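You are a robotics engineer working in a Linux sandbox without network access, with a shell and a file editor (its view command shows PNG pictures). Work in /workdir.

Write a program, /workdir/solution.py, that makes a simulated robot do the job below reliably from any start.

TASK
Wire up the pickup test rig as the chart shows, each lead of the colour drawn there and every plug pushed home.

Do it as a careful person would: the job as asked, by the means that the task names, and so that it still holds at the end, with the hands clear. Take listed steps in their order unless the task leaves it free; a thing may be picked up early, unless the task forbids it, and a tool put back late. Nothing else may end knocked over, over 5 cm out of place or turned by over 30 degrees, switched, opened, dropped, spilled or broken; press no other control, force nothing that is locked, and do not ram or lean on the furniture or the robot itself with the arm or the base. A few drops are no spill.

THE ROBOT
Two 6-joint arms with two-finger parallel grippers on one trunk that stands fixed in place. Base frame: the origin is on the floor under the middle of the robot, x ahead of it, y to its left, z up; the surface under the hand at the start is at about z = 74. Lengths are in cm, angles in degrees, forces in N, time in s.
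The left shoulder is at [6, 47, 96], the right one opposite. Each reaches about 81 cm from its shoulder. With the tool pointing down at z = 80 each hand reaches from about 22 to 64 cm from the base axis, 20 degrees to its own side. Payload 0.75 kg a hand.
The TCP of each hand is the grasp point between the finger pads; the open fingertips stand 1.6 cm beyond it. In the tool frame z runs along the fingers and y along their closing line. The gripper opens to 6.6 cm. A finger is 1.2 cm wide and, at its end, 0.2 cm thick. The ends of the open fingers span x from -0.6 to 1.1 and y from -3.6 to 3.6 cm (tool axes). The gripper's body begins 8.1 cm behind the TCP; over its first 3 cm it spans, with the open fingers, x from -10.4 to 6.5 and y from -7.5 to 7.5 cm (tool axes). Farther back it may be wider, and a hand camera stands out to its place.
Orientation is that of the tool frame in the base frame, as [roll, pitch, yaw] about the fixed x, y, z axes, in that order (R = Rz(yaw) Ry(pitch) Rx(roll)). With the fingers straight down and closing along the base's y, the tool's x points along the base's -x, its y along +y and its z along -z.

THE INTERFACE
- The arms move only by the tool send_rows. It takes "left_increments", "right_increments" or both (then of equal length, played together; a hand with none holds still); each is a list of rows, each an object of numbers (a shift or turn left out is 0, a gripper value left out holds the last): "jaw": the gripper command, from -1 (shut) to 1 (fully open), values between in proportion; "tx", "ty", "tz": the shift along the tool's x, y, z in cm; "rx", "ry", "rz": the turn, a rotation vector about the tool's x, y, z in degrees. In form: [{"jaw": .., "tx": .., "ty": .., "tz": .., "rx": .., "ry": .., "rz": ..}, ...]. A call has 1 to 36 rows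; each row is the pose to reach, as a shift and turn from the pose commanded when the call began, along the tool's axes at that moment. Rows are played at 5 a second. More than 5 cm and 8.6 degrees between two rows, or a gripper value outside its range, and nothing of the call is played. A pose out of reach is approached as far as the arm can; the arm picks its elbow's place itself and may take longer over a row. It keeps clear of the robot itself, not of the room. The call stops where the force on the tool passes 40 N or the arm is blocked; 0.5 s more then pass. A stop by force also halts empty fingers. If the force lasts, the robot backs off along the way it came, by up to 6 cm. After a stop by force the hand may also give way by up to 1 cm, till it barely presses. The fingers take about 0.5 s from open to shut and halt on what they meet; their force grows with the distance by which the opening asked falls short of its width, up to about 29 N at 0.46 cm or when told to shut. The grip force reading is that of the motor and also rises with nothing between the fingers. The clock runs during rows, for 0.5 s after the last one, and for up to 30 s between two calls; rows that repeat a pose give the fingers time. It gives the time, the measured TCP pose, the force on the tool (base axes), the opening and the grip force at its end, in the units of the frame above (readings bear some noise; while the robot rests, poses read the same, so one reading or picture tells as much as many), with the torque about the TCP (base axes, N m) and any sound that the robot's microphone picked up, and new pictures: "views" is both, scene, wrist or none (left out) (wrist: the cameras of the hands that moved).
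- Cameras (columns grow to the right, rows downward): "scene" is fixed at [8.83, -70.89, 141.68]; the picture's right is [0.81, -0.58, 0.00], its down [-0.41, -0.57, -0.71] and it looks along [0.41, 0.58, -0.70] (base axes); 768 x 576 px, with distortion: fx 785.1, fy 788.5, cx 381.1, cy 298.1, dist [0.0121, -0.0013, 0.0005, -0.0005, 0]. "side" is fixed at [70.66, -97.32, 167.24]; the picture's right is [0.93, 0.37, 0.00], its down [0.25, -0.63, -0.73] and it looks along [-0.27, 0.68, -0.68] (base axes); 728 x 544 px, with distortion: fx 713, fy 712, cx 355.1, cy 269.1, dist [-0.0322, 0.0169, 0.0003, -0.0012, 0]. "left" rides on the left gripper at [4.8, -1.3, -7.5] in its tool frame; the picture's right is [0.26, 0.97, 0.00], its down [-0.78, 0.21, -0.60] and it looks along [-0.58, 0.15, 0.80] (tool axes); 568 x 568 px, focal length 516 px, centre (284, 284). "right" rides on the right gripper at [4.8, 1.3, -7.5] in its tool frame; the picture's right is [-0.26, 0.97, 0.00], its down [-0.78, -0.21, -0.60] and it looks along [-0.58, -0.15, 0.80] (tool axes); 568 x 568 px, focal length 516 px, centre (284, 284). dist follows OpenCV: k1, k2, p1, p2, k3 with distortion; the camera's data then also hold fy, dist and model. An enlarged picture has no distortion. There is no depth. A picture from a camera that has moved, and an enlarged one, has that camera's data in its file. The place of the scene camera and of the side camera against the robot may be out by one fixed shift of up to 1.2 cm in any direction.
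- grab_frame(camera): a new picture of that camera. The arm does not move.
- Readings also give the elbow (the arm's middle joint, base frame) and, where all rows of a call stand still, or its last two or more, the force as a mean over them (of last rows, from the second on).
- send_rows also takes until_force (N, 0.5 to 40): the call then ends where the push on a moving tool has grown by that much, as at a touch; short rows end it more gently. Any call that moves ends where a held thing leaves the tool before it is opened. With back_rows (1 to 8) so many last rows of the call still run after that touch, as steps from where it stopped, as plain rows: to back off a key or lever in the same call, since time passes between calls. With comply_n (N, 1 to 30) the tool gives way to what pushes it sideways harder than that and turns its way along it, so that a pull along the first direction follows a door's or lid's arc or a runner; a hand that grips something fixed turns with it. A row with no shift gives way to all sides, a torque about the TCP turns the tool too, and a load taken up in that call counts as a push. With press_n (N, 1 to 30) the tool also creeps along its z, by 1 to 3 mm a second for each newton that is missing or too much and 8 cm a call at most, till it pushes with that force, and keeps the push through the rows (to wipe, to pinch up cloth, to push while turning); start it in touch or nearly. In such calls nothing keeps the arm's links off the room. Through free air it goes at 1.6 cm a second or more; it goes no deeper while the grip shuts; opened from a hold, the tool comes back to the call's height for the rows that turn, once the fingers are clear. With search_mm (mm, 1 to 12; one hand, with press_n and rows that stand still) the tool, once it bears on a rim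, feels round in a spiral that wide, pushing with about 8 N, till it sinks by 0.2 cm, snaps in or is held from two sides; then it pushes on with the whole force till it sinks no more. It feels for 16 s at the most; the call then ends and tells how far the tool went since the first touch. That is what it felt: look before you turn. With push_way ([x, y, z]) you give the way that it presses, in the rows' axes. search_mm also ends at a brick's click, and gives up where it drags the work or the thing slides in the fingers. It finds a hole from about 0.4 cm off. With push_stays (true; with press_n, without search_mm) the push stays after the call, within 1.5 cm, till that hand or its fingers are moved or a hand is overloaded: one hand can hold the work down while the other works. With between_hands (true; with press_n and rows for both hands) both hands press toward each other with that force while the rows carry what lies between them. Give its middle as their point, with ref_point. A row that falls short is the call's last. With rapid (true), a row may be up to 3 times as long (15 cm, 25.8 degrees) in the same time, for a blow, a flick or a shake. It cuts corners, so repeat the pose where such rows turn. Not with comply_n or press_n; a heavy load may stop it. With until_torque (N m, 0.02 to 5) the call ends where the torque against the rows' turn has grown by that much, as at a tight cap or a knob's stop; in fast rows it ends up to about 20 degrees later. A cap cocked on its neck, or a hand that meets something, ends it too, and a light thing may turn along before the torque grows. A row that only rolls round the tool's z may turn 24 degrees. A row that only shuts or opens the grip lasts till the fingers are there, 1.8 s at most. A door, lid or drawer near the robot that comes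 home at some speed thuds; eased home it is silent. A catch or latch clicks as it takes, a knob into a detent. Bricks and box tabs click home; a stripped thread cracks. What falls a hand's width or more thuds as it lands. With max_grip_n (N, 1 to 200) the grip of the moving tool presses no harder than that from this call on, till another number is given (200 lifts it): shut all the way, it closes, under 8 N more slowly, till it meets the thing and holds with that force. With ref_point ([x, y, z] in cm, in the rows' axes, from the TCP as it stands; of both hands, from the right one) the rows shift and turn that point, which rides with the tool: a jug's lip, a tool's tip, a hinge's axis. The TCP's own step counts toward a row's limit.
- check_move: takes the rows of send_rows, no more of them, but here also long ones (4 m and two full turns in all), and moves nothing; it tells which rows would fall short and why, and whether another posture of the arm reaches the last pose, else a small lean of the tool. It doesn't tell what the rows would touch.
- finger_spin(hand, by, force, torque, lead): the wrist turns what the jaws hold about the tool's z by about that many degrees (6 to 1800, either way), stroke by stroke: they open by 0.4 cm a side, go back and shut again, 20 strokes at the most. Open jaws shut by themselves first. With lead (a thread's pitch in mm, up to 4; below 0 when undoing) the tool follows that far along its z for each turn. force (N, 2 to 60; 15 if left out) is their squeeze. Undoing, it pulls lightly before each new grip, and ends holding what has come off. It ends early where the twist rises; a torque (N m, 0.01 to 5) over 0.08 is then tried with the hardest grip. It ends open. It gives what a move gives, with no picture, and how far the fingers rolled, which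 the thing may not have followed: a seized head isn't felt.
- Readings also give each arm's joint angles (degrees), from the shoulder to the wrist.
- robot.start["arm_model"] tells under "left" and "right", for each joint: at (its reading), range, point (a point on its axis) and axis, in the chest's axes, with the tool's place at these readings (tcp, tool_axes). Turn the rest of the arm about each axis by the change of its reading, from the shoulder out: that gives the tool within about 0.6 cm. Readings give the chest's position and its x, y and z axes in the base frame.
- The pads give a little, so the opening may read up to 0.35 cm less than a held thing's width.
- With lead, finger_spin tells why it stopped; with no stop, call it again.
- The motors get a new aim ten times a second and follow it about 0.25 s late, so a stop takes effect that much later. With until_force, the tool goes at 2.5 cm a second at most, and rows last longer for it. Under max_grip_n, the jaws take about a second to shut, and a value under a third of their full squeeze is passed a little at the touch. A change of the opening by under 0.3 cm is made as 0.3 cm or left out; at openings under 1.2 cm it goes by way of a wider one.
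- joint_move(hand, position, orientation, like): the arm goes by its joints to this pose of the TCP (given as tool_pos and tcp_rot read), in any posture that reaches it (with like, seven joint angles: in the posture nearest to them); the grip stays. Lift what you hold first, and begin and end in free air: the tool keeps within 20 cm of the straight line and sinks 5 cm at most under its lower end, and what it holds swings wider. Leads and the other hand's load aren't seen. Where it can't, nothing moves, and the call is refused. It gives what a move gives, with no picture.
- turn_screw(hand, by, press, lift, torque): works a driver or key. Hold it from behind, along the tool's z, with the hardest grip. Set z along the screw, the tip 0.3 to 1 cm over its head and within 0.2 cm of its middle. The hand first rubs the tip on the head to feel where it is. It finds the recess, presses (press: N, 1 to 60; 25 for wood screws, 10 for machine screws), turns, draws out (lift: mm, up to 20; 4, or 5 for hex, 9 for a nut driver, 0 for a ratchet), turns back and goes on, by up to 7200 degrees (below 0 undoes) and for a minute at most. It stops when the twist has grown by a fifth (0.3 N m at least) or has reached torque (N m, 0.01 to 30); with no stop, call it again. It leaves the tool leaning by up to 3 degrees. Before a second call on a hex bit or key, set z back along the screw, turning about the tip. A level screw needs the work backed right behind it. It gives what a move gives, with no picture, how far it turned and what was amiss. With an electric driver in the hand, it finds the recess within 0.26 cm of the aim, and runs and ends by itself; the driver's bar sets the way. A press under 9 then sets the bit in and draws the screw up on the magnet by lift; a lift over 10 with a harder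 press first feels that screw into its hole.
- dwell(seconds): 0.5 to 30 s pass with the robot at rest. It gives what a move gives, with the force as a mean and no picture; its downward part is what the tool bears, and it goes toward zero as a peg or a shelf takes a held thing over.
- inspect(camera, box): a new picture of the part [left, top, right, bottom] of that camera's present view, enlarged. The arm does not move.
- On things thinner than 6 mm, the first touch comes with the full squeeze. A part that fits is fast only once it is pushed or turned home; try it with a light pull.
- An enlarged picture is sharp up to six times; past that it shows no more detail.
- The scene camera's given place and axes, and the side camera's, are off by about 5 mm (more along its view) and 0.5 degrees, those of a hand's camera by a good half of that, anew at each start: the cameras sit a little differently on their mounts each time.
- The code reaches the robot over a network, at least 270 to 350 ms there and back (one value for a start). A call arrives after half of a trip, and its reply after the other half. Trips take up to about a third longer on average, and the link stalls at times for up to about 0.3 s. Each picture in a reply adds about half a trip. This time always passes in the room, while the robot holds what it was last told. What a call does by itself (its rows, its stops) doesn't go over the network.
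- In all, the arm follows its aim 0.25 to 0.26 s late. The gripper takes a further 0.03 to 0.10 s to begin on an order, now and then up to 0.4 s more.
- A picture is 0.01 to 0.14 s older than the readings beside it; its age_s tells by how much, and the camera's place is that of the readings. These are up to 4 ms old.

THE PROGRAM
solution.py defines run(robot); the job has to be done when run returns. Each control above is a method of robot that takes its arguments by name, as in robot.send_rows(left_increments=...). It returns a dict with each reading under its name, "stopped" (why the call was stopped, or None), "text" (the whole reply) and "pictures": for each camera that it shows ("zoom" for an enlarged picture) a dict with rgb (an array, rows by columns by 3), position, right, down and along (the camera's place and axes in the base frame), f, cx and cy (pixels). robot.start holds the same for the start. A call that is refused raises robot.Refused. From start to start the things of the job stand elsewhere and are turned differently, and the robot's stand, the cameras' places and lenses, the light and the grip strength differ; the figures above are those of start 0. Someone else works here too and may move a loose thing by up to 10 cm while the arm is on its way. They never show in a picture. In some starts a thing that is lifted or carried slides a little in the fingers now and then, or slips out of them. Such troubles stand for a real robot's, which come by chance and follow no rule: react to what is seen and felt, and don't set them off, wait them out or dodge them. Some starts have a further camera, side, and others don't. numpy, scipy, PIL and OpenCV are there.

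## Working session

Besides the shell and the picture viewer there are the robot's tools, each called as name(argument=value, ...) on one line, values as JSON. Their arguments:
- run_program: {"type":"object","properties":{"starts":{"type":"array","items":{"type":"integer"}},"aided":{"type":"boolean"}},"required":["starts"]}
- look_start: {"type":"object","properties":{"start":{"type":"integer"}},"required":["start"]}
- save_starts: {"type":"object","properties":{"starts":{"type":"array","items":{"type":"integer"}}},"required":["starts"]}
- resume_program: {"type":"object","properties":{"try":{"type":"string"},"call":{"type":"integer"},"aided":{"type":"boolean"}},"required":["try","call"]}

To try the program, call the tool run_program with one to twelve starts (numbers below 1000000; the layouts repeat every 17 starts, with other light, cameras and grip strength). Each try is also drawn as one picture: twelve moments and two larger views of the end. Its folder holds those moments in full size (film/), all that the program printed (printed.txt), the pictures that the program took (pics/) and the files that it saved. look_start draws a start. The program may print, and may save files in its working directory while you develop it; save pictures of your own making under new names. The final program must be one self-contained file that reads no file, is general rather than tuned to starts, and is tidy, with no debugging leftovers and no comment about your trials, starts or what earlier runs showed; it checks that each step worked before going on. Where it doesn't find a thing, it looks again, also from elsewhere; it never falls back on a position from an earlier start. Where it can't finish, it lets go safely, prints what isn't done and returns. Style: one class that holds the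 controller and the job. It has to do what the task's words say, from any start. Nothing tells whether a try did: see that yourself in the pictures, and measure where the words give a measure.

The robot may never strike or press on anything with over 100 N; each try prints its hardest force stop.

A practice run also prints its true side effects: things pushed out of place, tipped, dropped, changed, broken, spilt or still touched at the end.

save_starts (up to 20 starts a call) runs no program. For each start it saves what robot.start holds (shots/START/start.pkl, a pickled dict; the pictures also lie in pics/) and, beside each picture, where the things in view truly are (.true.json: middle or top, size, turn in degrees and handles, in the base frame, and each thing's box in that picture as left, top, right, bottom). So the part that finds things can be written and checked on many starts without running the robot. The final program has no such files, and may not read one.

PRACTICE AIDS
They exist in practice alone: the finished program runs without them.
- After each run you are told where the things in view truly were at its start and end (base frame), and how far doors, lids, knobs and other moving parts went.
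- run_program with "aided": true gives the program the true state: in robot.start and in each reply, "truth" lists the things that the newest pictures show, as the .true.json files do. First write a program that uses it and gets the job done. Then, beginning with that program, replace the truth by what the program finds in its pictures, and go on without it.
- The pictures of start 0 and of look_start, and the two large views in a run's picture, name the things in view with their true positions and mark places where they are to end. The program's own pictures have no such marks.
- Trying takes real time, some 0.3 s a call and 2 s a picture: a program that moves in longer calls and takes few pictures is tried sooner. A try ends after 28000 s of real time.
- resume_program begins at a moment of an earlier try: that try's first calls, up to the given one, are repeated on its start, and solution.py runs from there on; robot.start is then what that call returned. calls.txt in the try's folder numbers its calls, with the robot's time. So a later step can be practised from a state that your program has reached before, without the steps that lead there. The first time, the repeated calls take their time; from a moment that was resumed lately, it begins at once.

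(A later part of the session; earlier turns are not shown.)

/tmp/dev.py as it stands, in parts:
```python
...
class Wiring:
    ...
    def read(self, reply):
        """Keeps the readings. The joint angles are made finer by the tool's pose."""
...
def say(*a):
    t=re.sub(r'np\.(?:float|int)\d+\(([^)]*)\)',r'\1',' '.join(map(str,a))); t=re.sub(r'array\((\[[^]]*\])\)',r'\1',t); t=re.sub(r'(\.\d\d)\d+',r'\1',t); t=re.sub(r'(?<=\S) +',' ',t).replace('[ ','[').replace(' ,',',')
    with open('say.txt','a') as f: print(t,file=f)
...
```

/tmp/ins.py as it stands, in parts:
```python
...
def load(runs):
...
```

View /workdir/view/a.png

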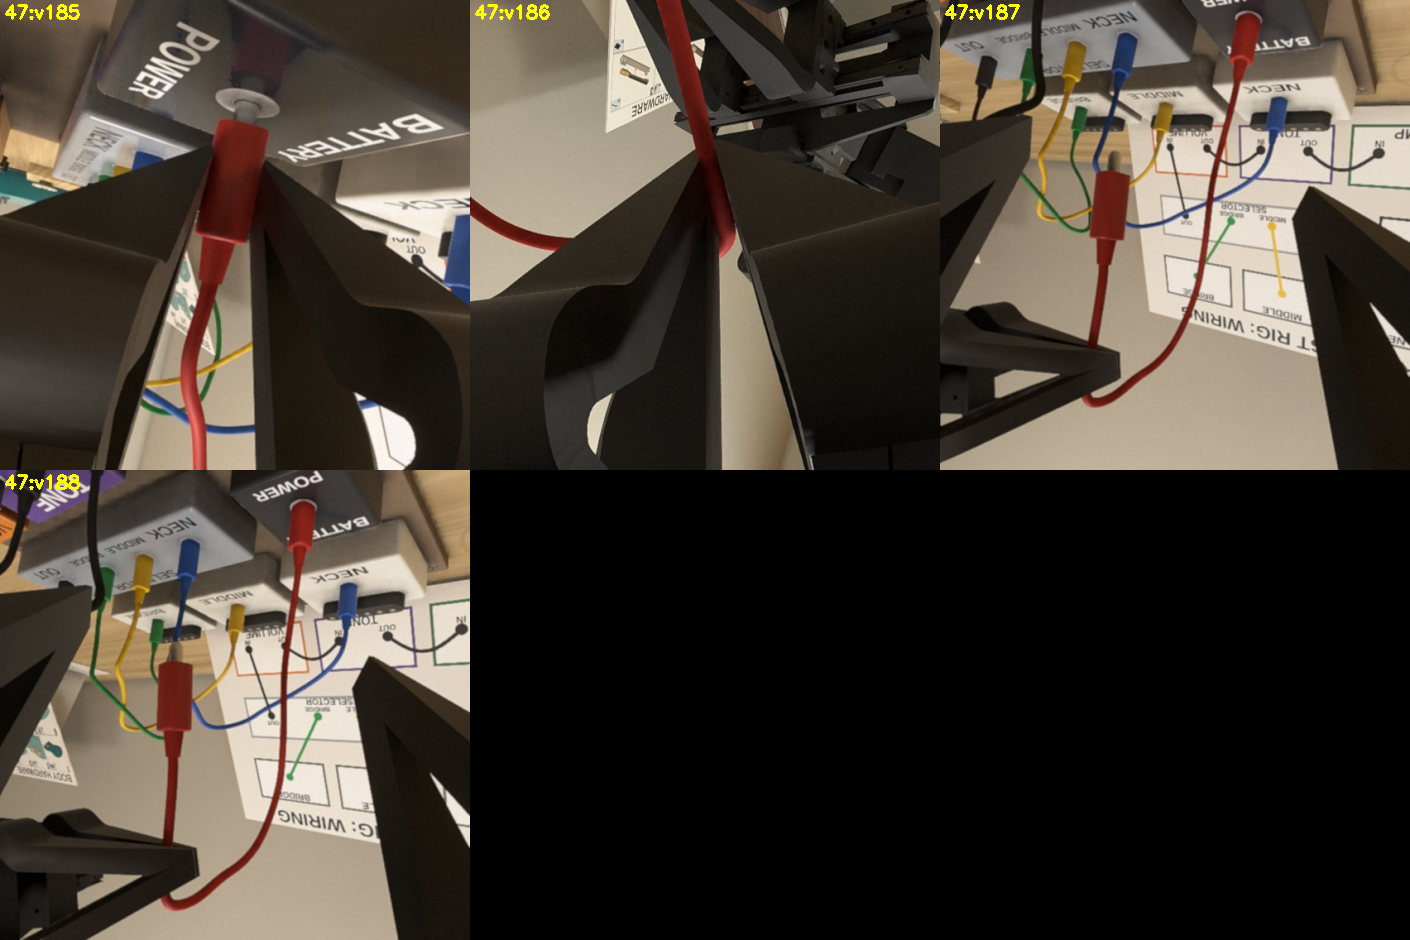

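```bash
cd /workdir; cat > /tmp/cut.py <<'E'
import glob,pickle,numpy as np,re,sys
for d in sorted(sum((glob.glob(f'runs/{r}_start*') for r in sys.argv[1:]),[])):
    txt=open(d+'/say.txt').read()
    if 'out of reach' not in txt and 'stopped in' not in txt: continue
    log=pickle.load(open(d+'/log.pkl','rb')); L=txt.split('\n'); idx=[i for i,l in enumerate(L) if 'TEXT' in l and ('out of reach' in l or 'stopped in' in l)]; j=0
    for i,(n,k,o) in enumerate(log):
        t=o.get('text','')
        if n=='send_rows' and('out of reach' in t or 'stopped in' in t):
            l=[l for l in t.split('\n') if 'out of reach' in l or 'stopped in' in l][0]; h='left' if 'left hand' in l else 'right'
            prev=[o2 for _,_,o2 in log[:i] if 'time' in o2][-1]
            f=lambda q:np.delete(np.round(q).astype(int),2).tolist()
            print(d[5:].replace('start',''),i,h[0],len(k.get(h+'_increments',[])),re.sub(r'.*?(rows? \d+).*?(short by[^)]*|\d+ N).*',r'\1 \2',l)[:50],f(prev[h+'_joint angles']),f(o[h+'_joint angles']),'|',L[idx[j]-1][:28] if j<len(idx) else ''); j+=1
E
python3 /tmp/cut.py 041 043 044 045 | grep -v "045_47 5[3-9]"
```

```text
041_35 219 r 12 row 5 short by 0.9 cm and 3.0 degrees [41, 3, 111, -128, -34, 108] [58, -5, 125, -102, -1, 101] |   hanging [70, 71] [([-5.91,
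041_38 572 l 9 row 9 40 N [33, 21, 135, 108, 37, -148] [32, 22, 136, 112, 39, -152] |    press 22.0 tilt 45.49 [-0
041_38 641 r 12 row 5 short by 0.9 cm and 3.0 degrees [41, 3, 111, -126, -35, 110] [58, -5, 125, -102, -1, 105] |   hanging [193, 194] [([-6.3
041_38 724 l 9 row 9 40 N [32, 21, 136, 110, 38, -149] [30, 23, 138, 117, 45, -159] |    press 18.0 tilt 46.76 [-0
041_41 189 r 3 row 1 40 N [21, 66, 48, 39, 46, 109] [21, 65, 48, 40, 46, 109] |   pick view 68 [([0.02, -0.0
041_42 344 r 13 stopped in row 6 (right hand): the held thing left [50, 22, 115, 86, 33, -116] [47, 9, 119, 62, 31, -86] |  step black [] [] plug cord 
041_42 385 l 15 row 15 264 N [47, -9, 100, 47, 29, -53] [58, 2, 132, 147, 26, -157] |   approach tone in 91.03 49.
041_42 388 r 13 stopped in row 6 (right hand): the held thing left [49, 22, 115, 82, 34, -111] [48, 7, 119, 64, 32, -85] |  step black [] [] plug cord 
041_42 421 r 3 stopped in row 3 (right hand): the held thing left [50, 24, 116, 90, 33, -121] [47, 27, 117, 93, 33, -126] |   carried [-0.49 0.81 0.96] 
041_42 441 l 12 row 7 short by 2.5 cm and 1.0 degrees [46, -8, 98, 46, 31, -52] [63, -10, 121, 8, 0, -15] |   approach tone in 91.03 49.
041_45 643 r 14 row 5 short by 0.7 cm and 3.0 degrees [59, 8, 106, 142, -26, -138] [50, 6, 115, 120, -1, -127] |  step red [] [] plug None ca
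043_21 180 l 12 row 4 short by 0.6 cm and 3.0 degrees [67, 2, 112, 136, -23, -121] [58, -1, 121, 118, -1, -116] |  step green [] [] plug None 
043_38 212 l 12 row 6 short by 2.0 cm and 4.0 degrees [22, -11, 121, 75, 44, -110] [53, -8, 126, 98, 1, -102] |  step green [] [] plug None 
043_38 325 l 11 row 3 short by 0.8 cm and 6.0 degrees [56, 4, 129, 85, -8, -75] [51, 4, 128, 85, 0, -82] |  step black ['tone out'] [] 
043_45 360 l 9 row 9 40 N [35, 32, 112, -74, -33, 43] [36, 31, 111, -80, -29, 49] |    press 20.0 tilt 54.99 [-0
043_46 477 r 9 row 9 40 N [42, 38, 96, 86, 33, -116] [42, 38, 97, 90, 35, -120] |    press 18.0 tilt 52.85 [-0
043_46 497 l 14 row 5 short by 0.9 cm and 4.0 degrees [56, 8, 103, 152, -23, -144] [49, 7, 112, 130, -1, -132] |  step black [] [] plug None 
043_48 437 l 9 row 9 40 N [44, 25, 125, 106, 37, -139] [46, 24, 124, 102, 32, -135] |    press 20.0 tilt 54.99 [-0
044_47 556 l 23 row 7 short by 1.9 cm and 2.0 degrees [103, -26, 128, 115, -54, -72] [54, -18, 117, 82, -1, -66] |   option -10.5 [34.33 -19.49
044_48 477 r 12 row 5 short by 0.7 cm and 3.0 degrees [72, 1, 113, 129, -32, -112] [58, -3, 123, 103, -1, -104] |  step red [] [] plug None ca
044_58 188 r 3 row 1 40 N [21, 66, 47, 39, 46, 109] [21, 66, 48, 39, 46, 109] |   pick view 72 [([-0.02, -0.
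044_58 331 l 15 stopped in row 9 (left hand): the held thing left  [40, 17, 51, 26, 66, -32] [27, -9, 108, 50, 48, -68] |   approach tone out 84.02 50
044_58 429 l 9 stopped in row 4 (left hand): the held thing left  [26, 23, 131, 120, 37, -156] [26, 22, 130, 114, 32, -150] |    press 13.0 tilt 55.71 [-0
044_59 420 l 9 stopped in row 9 (left hand): the held thing left  [73, 36, 99, 110, -24, -88] [73, 37, 100, 102, -24, -80] |   try [0.08 -0. ] got [-0.08
044_59 425 l 21 row 4 short by 0.8 cm and 0.0 degrees [80, -7, 122, 100, -24, -78] [58, -6, 117, 71, -1, -58] |   shot 6
044_59 426 l 18 row 1 short by 1.9 cm and 1.0 degrees [58, -6, 117, 71, -1, -58] [57, -6, 116, 69, -1, -57] |    TEXT ["left hand out of r
044_61 119 l 4 row 3 short by 0.5 cm and 1.0 degrees [2, 70, 38, 45, 76, 76] [2, 70, 40, 45, 75, 76] |   pick view 51 [([-0.03, 0.,
044_61 549 l 14 row 9 short by 0.5 cm and 2.0 degrees [10, 8, 123, 74, 44, -113] [39, -10, 143, 48, 2, -51] |  step red ['battery'] [] Non
044_68 369 l 11 stopped in row 9 (left hand): the held thing left  [75, 40, 84, 125, -34, -92] [74, 40, 84, 124, -34, -91] |   in hand 132 [0.7 0.13 1.6 
044_68 589 r 11 row 6 short by 0.4 cm and 1.0 degrees [9, -2, 137, 75, 43, -120] [42, -20, 153, 74, 2, -80] |  step black ['selector out']
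045_46 111 l 3 row 1 40 N [-2, 65, 50, 48, 61, 70] [-2, 65, 49, 48, 61, 70] |   pick view 46 [([0.01, 0.02
045_47 528 l 13 row 3 short by 0.4 cm and 3.0 degrees [46, -11, 148, 27, -10, -26] [42, -10, 144, 22, -1, -30] |  step red ['battery'] [] Non
045_49 423 r 14 row 7 40 N [54, 21, 106, 128, 19, -139] [51, 16, 109, 106, 22, -116] |  step black [] [] plug cord 
```

```bash
cd /workdir/src; wc -l *.py; sed -n 1,420p c_class.py
```

```text
   271 a_base.py
   366 b_vision.py
     5 build.py
   988 c_class.py
    57 d_dev.py
     8 ed.py
     6 off.py
    22 t1.py
    23 t2.py
     6 t3.py
     7 t4.py
    15 t5.py
    23 t6.py
    15 t7.py
    18 t8.py
    10 t9.py
     4 x_full.py
    10 x_look.py
    34 x_push.py
    27 x_sab.py
    12 x_tmp.py
    12 x_tone.py
    18 x_unplug.py
    11 x_watch.py
    18 x_yel.py
  1986 total

# ---------------------------------------------------------------- the controller and the job

class Wiring:
    """Drives both arms and does the job. A step that did not work raises RuntimeError."""

    def __init__(self, robot):
        self.robot, self.reading = robot, {}
        # An arm's grasp is 'plug', 'cord' or None; its plug is the pose of the nearest plug in the tool frame.
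        # Askew marks a hold that is no good for plugging in.
        self.arms = {hand: SimpleNamespace(bias=np.zeros(6), way=np.zeros(6), errors=np.zeros(18), tips=np.zeros(3),
                                           sightings=[], wood=None, grasp=None, plug=None, askew=False)
                     for hand in SIDE}
        self.read(robot.start)
        for hand, arm in self.arms.items():
            arm.command = arm.q + sag(hand, arm.q)
            arm.mounts = [inverse(forward(hand, arm.q)) @ make_view(robot.start['pictures'][hand]).T]
        self.rig = self.lead = None
        self.holes = {}  # sockets with a plug in them, and where their holes were felt
        self.home = set()  # those whose plug has snapped in
        self.lanes = {}  # for each hand, the x at which it last took a lead off the table
        self.snapped = False

    # ------------------------------------------------------------ readings

    def call(self, control, **arguments):
        reply = getattr(self.robot, control)(**arguments)
        for sound in re.findall(r'\b(?:snap|pop)\b', reply['text']):
            self.snapped = sound == 'snap'
        if 'time' in reply:
            self.read(reply)
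        return reply

    def read(self, reply):
        """Keeps the readings. The joint angles are made finer by the tool's pose."""
        self.reading = reply
        weights = np.repeat([100, 30], 3)
        for hand, arm in self.arms.items():
            q = np.delete(reply[hand + '_joint angles'], 2)
            R = Rotation.from_euler('xyz', reply[hand + '_tcp_rot'], degrees=True).as_matrix()
            miss = twist(forward(hand, q), pose(R, reply[hand + '_tool_pos']))
            arm.q = q + np.linalg.lstsq(np.r_[jacobian(hand, q) * weights[:, None], 30 * np.eye(6)],
                                        np.r_[miss * weights, np.zeros(6)], rcond=None)[0]
            arm.width, arm.squeeze = reply[hand + '_gripper_width'], reply[hand + '_grip_force']

    def tool(self, hand, q=None):
        """The true pose of the tool, now or in another posture."""
        arm = self.arms[hand]
        return stand(arm.errors) @ forward(hand, (arm.q if q is None else q) + arm.errors[:6]) @ pose(p=arm.tips)

    def at(self, hand, point=GRASP):
        return moved(self.tool(hand), point)

    def look(self, hand, reply=None):
        """What a hand's camera sees, with the true poses of the camera and the tool."""
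        arm = self.arms[hand]
        view = make_view((reply or self.call('grab_frame', camera=hand))['pictures'][hand])
        view.q, view.mount = arm.q, inverse(forward(hand, arm.q)) @ view.T
        view.width, view.wood = arm.width, arm.wood
        arm.mounts.append(view.mount)
        view.T = true_camera(hand, view, arm.errors)
        view.tool = view.T @ inverse(np.median(arm.mounts, 0) @ offset(arm.errors[6:12])) @ pose(p=arm.tips)
        self.keep(view, hand)  #dev
        return view

    def check(self, hand):
        """Makes sure that the hand has the plug or the cord that it took."""
        arm, grasp = self.arms[hand], self.arms[hand].grasp
        if grasp == 'plug' and .8 < arm.width < 1.5 and arm.squeeze > 8:
            return
        if grasp == 'cord' and arm.width < .8 and cord_in_fingers(self.look(hand), self.lead.colour) > .45:
            return
        arm.grasp = None
        raise RuntimeError(f'the {hand} hand does not have the {grasp}')

    # ------------------------------------------------------------ planning

    def socket(self, name):
        return np.r_[self.rig + SOCKETS[name], TOP]

    def sockets(self):
        return np.array([self.socket(name) for name in SOCKETS])

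    def clearance(self, points):
        """How far points stay from the rig, its plugs and the chart. The table may be touched."""
        (x, y), z = (points[:, :2] - self.rig).T, points[:, 2]
        boxes = BOXES + [(*SOCKETS[name], .7, .7, TOP + 4) for name in self.holes]
        gaps = [np.max([abs(x - bx) - dx, abs(y - by) - dy, z - top], 0) for bx, by, dx, dy, top in boxes]
        chart = np.max([(16 + (z - TABLE) / 2 - x) * .9, abs(y) - 21, z - 102], 0)
        return np.min(gaps + [chart, z - TABLE + 1])

    def solve(self, hand, R, p, point=GRASP, near=None, reach=59.8, gap=.5):
        """The posture that brings a point of the tool to p, or None."""
        arm = self.arms[hand]
        qs, stretch = postures(hand, inverse(stand(arm.errors)) @ pose(R, p - R @ (point + arm.tips)))
        qs = [q for q in qs - arm.errors[:6] if 15 < stretch < reach and (q > LOWEST).all() and (q < HIGHEST).all()]
        near = arm.q if near is None else near
        q = min(qs, key=lambda q: abs(q - near) @ [0, 0, 0, 1, 1, .5], default=None)
        return q if qs and platform_gap(hand, q) > gap else None

    def place(self, hand, q, p, point, elbow=24):
        """Posture q with its three big joints turned so that a point of the tool is at p, or as near to it as the
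        least bend of the elbow allows."""
        q = q.copy()
        for _ in range(8):
            miss = p - moved(self.tool(hand, q), point)
            if length(miss) < .002:
                break
            J = jacobian(hand, q, point)[:3, :3]
            q[:3] += np.linalg.solve(J.T @ J + 1e-4 * np.eye(3), J.T @ miss).clip(-12, 12)
            q[2] = max(q[2], elbow)
        return q

    def within_reach(self, hand, R, p, point=GRASP):
        """p, drawn toward the shoulder till the hand reaches it."""
        while self.solve(hand, R, p, point, reach=59) is None and length((p - SHOULDER[hand]) * LEVEL) > 50:
            p = p - unit((p - SHOULDER[hand]) * LEVEL) / 2
        return p

    def route(self, hand, goal, point=GRASP, via=(), turned_at=1):
        """Postures up to the goal: a point of the tool goes straight from via to via while the wrist turns evenly."""
        start = q = self.arms[hand].q
        corners = np.array([self.at(hand, point), *via, moved(self.tool(hand, goal), point)])
        marks = np.r_[0, np.cumsum(length(np.diff(corners, axis=0)) + 1e-6)]
        count = int(max(marks[-1] / 1.5, abs(goal - start)[3:].max() / 4 / turned_at, 1))
        path = []
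        for part in np.arange(1, count) / count:
            wrist = (start + (goal - start) * min(part / turned_at, 1))[3:]
            q = self.place(hand, np.r_[q[:3], wrist], between(corners, part * marks[-1], marks), point)
            path.append(q)
        return path + [goal]

    def path(self, hand, R, p, point=GRASP, via=(), near=None, turned_at=1):
        goal = self.solve(hand, R, p, point, near)
        if goal is None:
            raise RuntimeError(f'the {hand} hand does not reach that far')
        return self.route(hand, goal, point, via, turned_at)

    # ------------------------------------------------------------ moving

    def play(self, commands, width=None, hold=1, **options):
        """Sends each hand's joint commands as rows."""
        commands = {hand: [*path] + [path[-1]] * hold for hand, path in commands.items()}
        jaw = {} if width is None else {'jaw': 2 * width / OPEN - 1}
        for start in range(0, len(next(iter(commands.values()))), 36):
            parts = {hand: path[start:start + 36] for hand, path in commands.items()}
            reply = self.call('send_rows', **options, **{
                hand + '_increments': [{**row(hand, self.arms[hand].command, q), **jaw} for q in part]
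                for hand, part in parts.items()})
            cut = reply['stopped'] or 'out of reach' in reply['text']
            for hand, part in parts.items():
                self.arms[hand].command = self.arms[hand].q if cut else part[-1]
            if reply['stopped']:
                raise RuntimeError(reply['stopped'])
            if cut:
                break
        return reply

    def steer(self, hand, commands, **options):
        """Plays commands one to a row, with more rows where a step is too long."""
        rows = []
        for a, b in zip([self.arms[hand].command, *commands], commands):
            rows += list(np.linspace(a, b, int(rows_needed(hand, [a, b], 3.5)[0]) + 2)[1:])
        return self.play({hand: rows}, **options)

    def travel(self, paths, width=None, pace=3.5, hold=1, **options):
        """Takes the hands along their postures. Commands lead by the sag and the friction; the rest is learned."""
        commands, moving = {}, {}
        for hand, path in paths.items():
            arm = self.arms[hand]
            last, led = arm.q, []
            for q in path:
                moves = abs(q - last) > [.02, .03, .03, .25, .15, .25]
                arm.way, last = np.where(moves, np.sign(q - last), arm.way), np.where(moves, q, last)
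                led.append(q + sag(hand, q) + arm.way * FRICTION + arm.bias)
            moving[hand] = last != arm.q
            commands[hand] = np.where(moving[hand], [arm.command, *led], arm.command)
        reply = self.play(paced(commands, pace), width, hold, **options)
        for hand, path in paths.items():
            arm = self.arms[hand]
            if abs(arm.q - path[-1]).max() < 6 and 'out of reach' not in reply['text']:
                rest = arm.command - arm.q - sag(hand, arm.q) - arm.way * FRICTION
                arm.bias = np.where(moving[hand], rest.clip(-1, 1), arm.bias)
        return reply

    def goto(self, hand, R, p, point=GRASP, via=(), near=None, turned_at=1, **options):
        return self.travel({hand: self.path(hand, R, p, point, via, near, turned_at)}, **options)

    def swing_to(self, hand, goal, **options):
        """Goes by the joints, high above the table."""
        q = self.arms[hand].q
        return self.travel({hand: np.linspace(q, goal, int(abs(goal - q).max() / 4) + 2)[1:]}, **options)

    def shift(self, hand, step, **options):
        goal = self.place(hand, self.arms[hand].q, self.at(hand) + step, GRASP, 32)
        self.travel({hand: self.route(hand, goal)}, **options)

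    def settle(self, hand, p, point, tolerance, tries=2):
        for _ in range(tries):
            if length(p - self.at(hand, point)) > tolerance:
                self.travel({hand: [self.place(hand, self.arms[hand].q, p, point)]})

    def grip(self, hand, width):
        self.play({hand: [self.arms[hand].command]}, width, 2)
        return self.arms[hand].width

    def bear(self, hand, q, point=GRASP, force=0 * UP):
        """Takes posture q and pushes there with this force."""
        arm = self.arms[hand]
        arm.way = np.sign(q - arm.q) * (abs(q - arm.q) > .1)
        command = q + sag(hand, q) + arm.bias + arm.way * FRICTION + strain(hand, q, point, force)
        self.steer(hand, np.linspace(arm.command, command, 4)[1:])

    def ease(self, hand):
        self.bear(hand, self.arms[hand].q)

    def park(self, hand):
        goal = self.solve(hand, lean(0, 0), np.array([36, 62 * SIDE[hand], 104]), near=NEUTRAL)
        for _ in range(3):
            self.swing_to(hand, goal, pace=4.5)
            if abs(self.arms[hand].q - goal).max() < 10:
                return
        raise RuntimeError(f'the {hand} arm does not get out of the way')

    def let_go(self, hand):
        """Opens, and draws the fingers back the way they point."""
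        self.arms[hand].grasp = None
        self.grip(hand, 3)
        back = -self.tool(hand)[:3, 2]
        self.shift(hand, back * 6)
        self.shift(hand, back * LEVEL * 8 + UP * np.clip(106 - self.at(hand)[2], 0, 20))

    def withdraw(self, hand):
        if abs(self.at(hand)[1]) < 55 or self.at(hand)[2] < 100:
            self.let_go(hand)
            self.park(hand)

    def make_way(self, hand, p):
        """Takes the other hand away if it is near the place where this one is to work."""
        if (self.at(OTHER[hand]) - p)[1] * SIDE[hand] > -27:
            self.withdraw(OTHER[hand])

    # ------------------------------------------------------------ getting to know the rig and the arms

    def rig_in(self, view):
        """The rig's middle as this view has it, or None."""
        rough = rough_rig(view)
        spots, sockets = empty_sockets(view, rough), np.array([(*rough + p, TOP) for p in SOCKETS.values()])
        known, seen = match_sockets(view, sockets, spots, 3)
        say('rig', rough, len(known))  #dev
        return rough + (hit(view, spots[seen, :2], TOP) - sockets[known]).mean(0)[:2] if len(known) > 4 else None

    def find_rig(self):
        """Finds the rig roughly: in the fixed cameras, or else in those of the hands."""
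        cameras = [name for name in ('scene', 'side') if name in self.robot.start['pictures']]
        places = [self.rig_in(make_view(self.call('grab_frame', camera=name)['pictures'][name])) for name in cameras]
        for hand, x in product(SIDE, (42, 35)):
            if all(place is None for place in places):
                view = self.view_of(hand, np.array([x, 4 * SIDE[hand], TOP]), 42, 0, STEEP)
                places.append(view and self.rig_in(view))
                self.park(hand)
        places = [place for place in places if place is not None]
        if not places:
            raise RuntimeError('the rig is not to be seen')
        self.rig = np.mean(places, 0)

    def view_of(self, hand, aim, distance, swivel, tilts):
        """Looks at the aim, with the first of these tilts that the arm reaches."""
        mount = self.arms[hand].mounts[0]
        for tilt in tilts:
            R = lean(azimuth_of(aim - SHOULDER[hand]) + swivel * SIDE[hand], tilt)
            q = self.solve(hand, R, aim, moved(mount, UP * distance), NEUTRAL, 58.5)
            if q is not None:
                return self.look(hand, self.swing_to(hand, q, width=OPEN, hold=2, views='wrist'))
        return None

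    def fit_errors(self, hand):
        """Fits the errors of the joints, of the camera's mount and of the arm's stand to the sockets seen so far."""
        arm, sockets = self.arms[hand], self.sockets()

        def misses(errors):
            pixels = np.concatenate([project(view, sockets[known], true_camera(hand, view, errors)) - spots
                                     for view, known, spots in arm.sightings]).ravel()
            return np.r_[np.sign(pixels) * np.sqrt(8 * np.log1p(pixels ** 2 / 2)), errors / LIKELY_ERRORS]

        arm.errors = least_squares(misses, arm.errors, method='lm').x

    def calibrate(self, hand):
        """Looks at the empty sockets from many sides, and at the hand's own fingertips."""
        arm, middle, views = self.arms[hand], np.r_[self.rig, TOP], []
        nearer = unit((SHOULDER[hand] - middle) * LEVEL)
        for swivel, tilt in ((0, 0), (-50, -12), (-100, -28), (0, 18), (50, -12), (100, -28), (25, 8), (-25, 8)):
            view = next(filter(None, (self.view_of(hand, middle + nearer * back, 27, swivel, [tilt])
                                      for back in range(2, 15, 3))), None)
            if view:
                views.append(view)
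                spots = empty_sockets(view, self.rig)
                known, seen = match_sockets(view, self.sockets(), spots, (14, 9, 9, 4)[min(len(arm.sightings), 3)])
                say('  learn', hand, view.n, len(known))  #dev
                if len(known) > 3:
                    arm.sightings.append((view, known, spots[seen, :2]))
                    self.fit_errors(hand)
            if len(arm.sightings) == 6:
                break
        if len(arm.sightings) < 4:
            raise RuntimeError(f'the {hand} camera does not find the sockets')
        beside = np.r_[self.rig + (0, 27 * SIDE[hand]), TABLE]
        views = [self.view_of(hand, beside + (dx, 0, 0), 34, 0, STEEP) for dx in (-6, 6)] + views
        arm.wood, arm.tips = wood_colour(views[:2]), fingertip_shift(views)
        say('tips', hand, arm.tips, 'errors', arm.errors)  #dev

    def prepare(self):
        for hand, arm in self.arms.items():
            self.park(hand)
            T = forward(hand, arm.command)
            self.call('joint_move', hand=hand, position=T[:3, 3].tolist(), like=np.insert(arm.command, 2, 0).tolist(),
                      orientation=Rotation.from_matrix(T[:3, :3]).as_euler('xyz', degrees=True).tolist())
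        self.find_rig()
        for hand in SIDE:
            self.calibrate(hand)
            self.park(hand)
        shift = np.mean([arm.errors[15:17] for arm in self.arms.values()], 0)
        self.rig -= shift
        for arm in self.arms.values():
            arm.errors[15:17] -= shift
        say('rig', self.rig, shift)  #dev

    # ------------------------------------------------------------ picking a lead up

    def search_table(self, hand, out):
        """The plugs of the lead's colour that lie on the table on this hand's side."""
        aims = [np.r_[self.rig + (dx, out * SIDE[hand]), TABLE] for dx in (-13, 0, 13)]
        self.make_way(hand, aims[1])
        views = list(filter(None, (self.view_of(hand, aim, 34, 0, STEEP) for aim in aims)))
        points = grid(np.r_[self.rig + (2, 33 * SIDE[hand]), TABLE + .6], (29, 15, 0), .3)
        say('  table views', [v.n for v in views])  #dev
        return find_plugs(views, self.lead.colour, points[points[:, 0] > 19.5], FLAT_AXES, .5, FLAT) if views else []

    def views_of_rig(self):
        """Both hands in turn look down on the rig."""
        views = []
        for hand in SIDE:
            self.withdraw(OTHER[hand])
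            aims = [np.r_[self.rig + (dx, dy * SIDE[hand]), TOP] for dx, dy in ((-9, 10), (9, 10), (7, -3), (-7, -3))]
            views += filter(None, (self.view_of(hand, aim, 34, 0, STEEP) for aim in aims))
            self.park(hand)
        say('  rig views', [v.n for v in views])  #dev
        return views

    def search_rig(self):
        """The loose plugs of the lead's colour on the rig or beside it, however they lie."""
        points = grid(np.r_[self.rig, TABLE + 5], (24, 22, 4.4), .4)
        points = points[points[:, 0] > 22]
        if self.lead.colour == 'black':
            x, y = (points[:, :2] - self.rig).T
            points = points[(abs(x - 13.5) > 1.8) | (abs(y) > 15.5)]  # the pickups' bars are black too
        for hole in self.holes.values():
            points = points[length((points - hole) * [1, 1, .3]) > 1.2]
        return find_plugs(self.views_of_rig(), self.lead.colour, points, ALL_AXES, .42)

    def hold_for(self, hand, plug):
        """The best way for a hand to come down on a lying plug: its cost and the tool's orientation. The hand may
        come askew, since the shutting fingers turn the plug. A hold that is no good for plugging in costs more."""
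        ways = []
        for skew, roll, tilt in product(range(-35, 36, 5), range(0, 360, 5), range(TILT, 131, 20)):
            along = turn(UP * skew) @ plug.axis
            closing = turn(along * roll) @ unit(np.cross(along, UP) + 1e-6)
            if abs(closing[2]) < .4:
                detour = 4 * (hand == self.lead.helper) + (6 + tilt / 30) * (tilt != TILT)
                ways.append((abs(skew) / 10 + abs(closing[2]) * 16 + detour, grasp_frame(along, closing, tilt)))
        for cost, R in sorted(ways, key=lambda way: way[0]):
            T = pose(R, plug.middle - R @ TABLE_GRASP)
            if (all(self.solve(hand, R, plug.middle + UP * z, TABLE_GRASP, reach=59.3) is not None for z in (0, 6))
                    and self.clearance(moved(T, HAND)) > .8
                    and self.clearance(moved(T, finger_points(2.2)) + UP * .65) > 0):
                return cost, R
        return np.inf, None

    def opening_for(self, view, plug, closing):
        """How wide to open, and how far to go aside, so that the fingers take this plug but no neighbour."""
        faces = dict.fromkeys((-1, 1), 1.7 if self.clearance(plug.middle[None]) > 1.5 else 1.2)
        points = grid(plug.middle, (4, 4, 0), .25)
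        for other in [other for colour in PIN for other in find_plugs([view], colour, points, FLAT_AXES, .45, FLAT)]:
            gap = (other.middle - plug.middle) @ closing
            if abs(gap) > .8 and abs((other.middle - plug.middle) @ plug.axis) < 2.5:
                faces[np.sign(gap)] = min(faces[np.sign(gap)], max(.6, abs(gap) / 2 - .1))
        return faces[1] + faces[-1], closing * (faces[1] - faces[-1]) / 2

    def shut(self, hand, grasp, plug):
        """Takes a plug or its cord, and keeps where the plug is in the tool frame."""
        arm, tool = self.arms[hand], self.tool(hand)
        middle, axis = moved(inverse(tool), plug.middle), plug.axis @ tool[:3, :3]
        self.grip(hand, 0)
        if grasp == 'plug':
            middle, axis = middle * [1, 0, 1], unit(axis * [1, 0, 1])
            arm.askew = abs(tilt_of(axis) - TILT) > 13
        arm.grasp, arm.plug = grasp, SimpleNamespace(middle=middle, axis=axis)

    def pick(self, hand, plug):
        """Looks at a lying plug from close by, comes down till the fingertips bear lightly, and lifts it."""
        width, aside, toward_camera = 3.4, 0, unit(self.arms[hand].mounts[0][:3, 3] * [1, 0, 1])
        for lift in (6, 2.5):
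            R = self.hold_for(hand, plug)[1]
            if R is None:
                raise RuntimeError('the plug lies out of reach')
            way = dict(via=[plug.middle + UP * 16], near=NEUTRAL, turned_at=.7) if lift == 6 else {}
            p = self.within_reach(hand, R, plug.middle + aside + unit(UP + R @ toward_camera) * lift, TABLE_GRASP)
            view = self.look(hand, self.goto(hand, R, p, TABLE_GRASP, **way, width=width, hold=2, views='wrist'))
            axes = [turn(UP * angle) @ plug.axis for angle in range(-45, 46, 15)]
            found = find_plugs([view], self.lead.colour, grid(plug.middle, (1.7, 1.7, 0), .2), axes, .4, FLAT)
            say('  pick view', view.n, [(p.middle - plug.middle, round(p.score, 2)) for p in found])  #dev
            if not found:
                raise RuntimeError('the plug is no longer there')
            plug = max(found, key=lambda other: other.score - .2 * length(other.middle - plug.middle))
            if lift == 6:
                width, aside = self.opening_for(view, plug, unit(R[:, 1] * LEVEL))
        aim = plug.middle - plug.axis * .1 + aside
        self.settle(hand, aim + UP, TABLE_GRASP, .1)
        self.settle(hand, aim, TABLE_GRASP, .15, 1)
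        self.bear(hand, self.place(hand, self.arms[hand].q, aim - UP * .3, TABLE_GRASP), TABLE_GRASP, -3 * UP)
```

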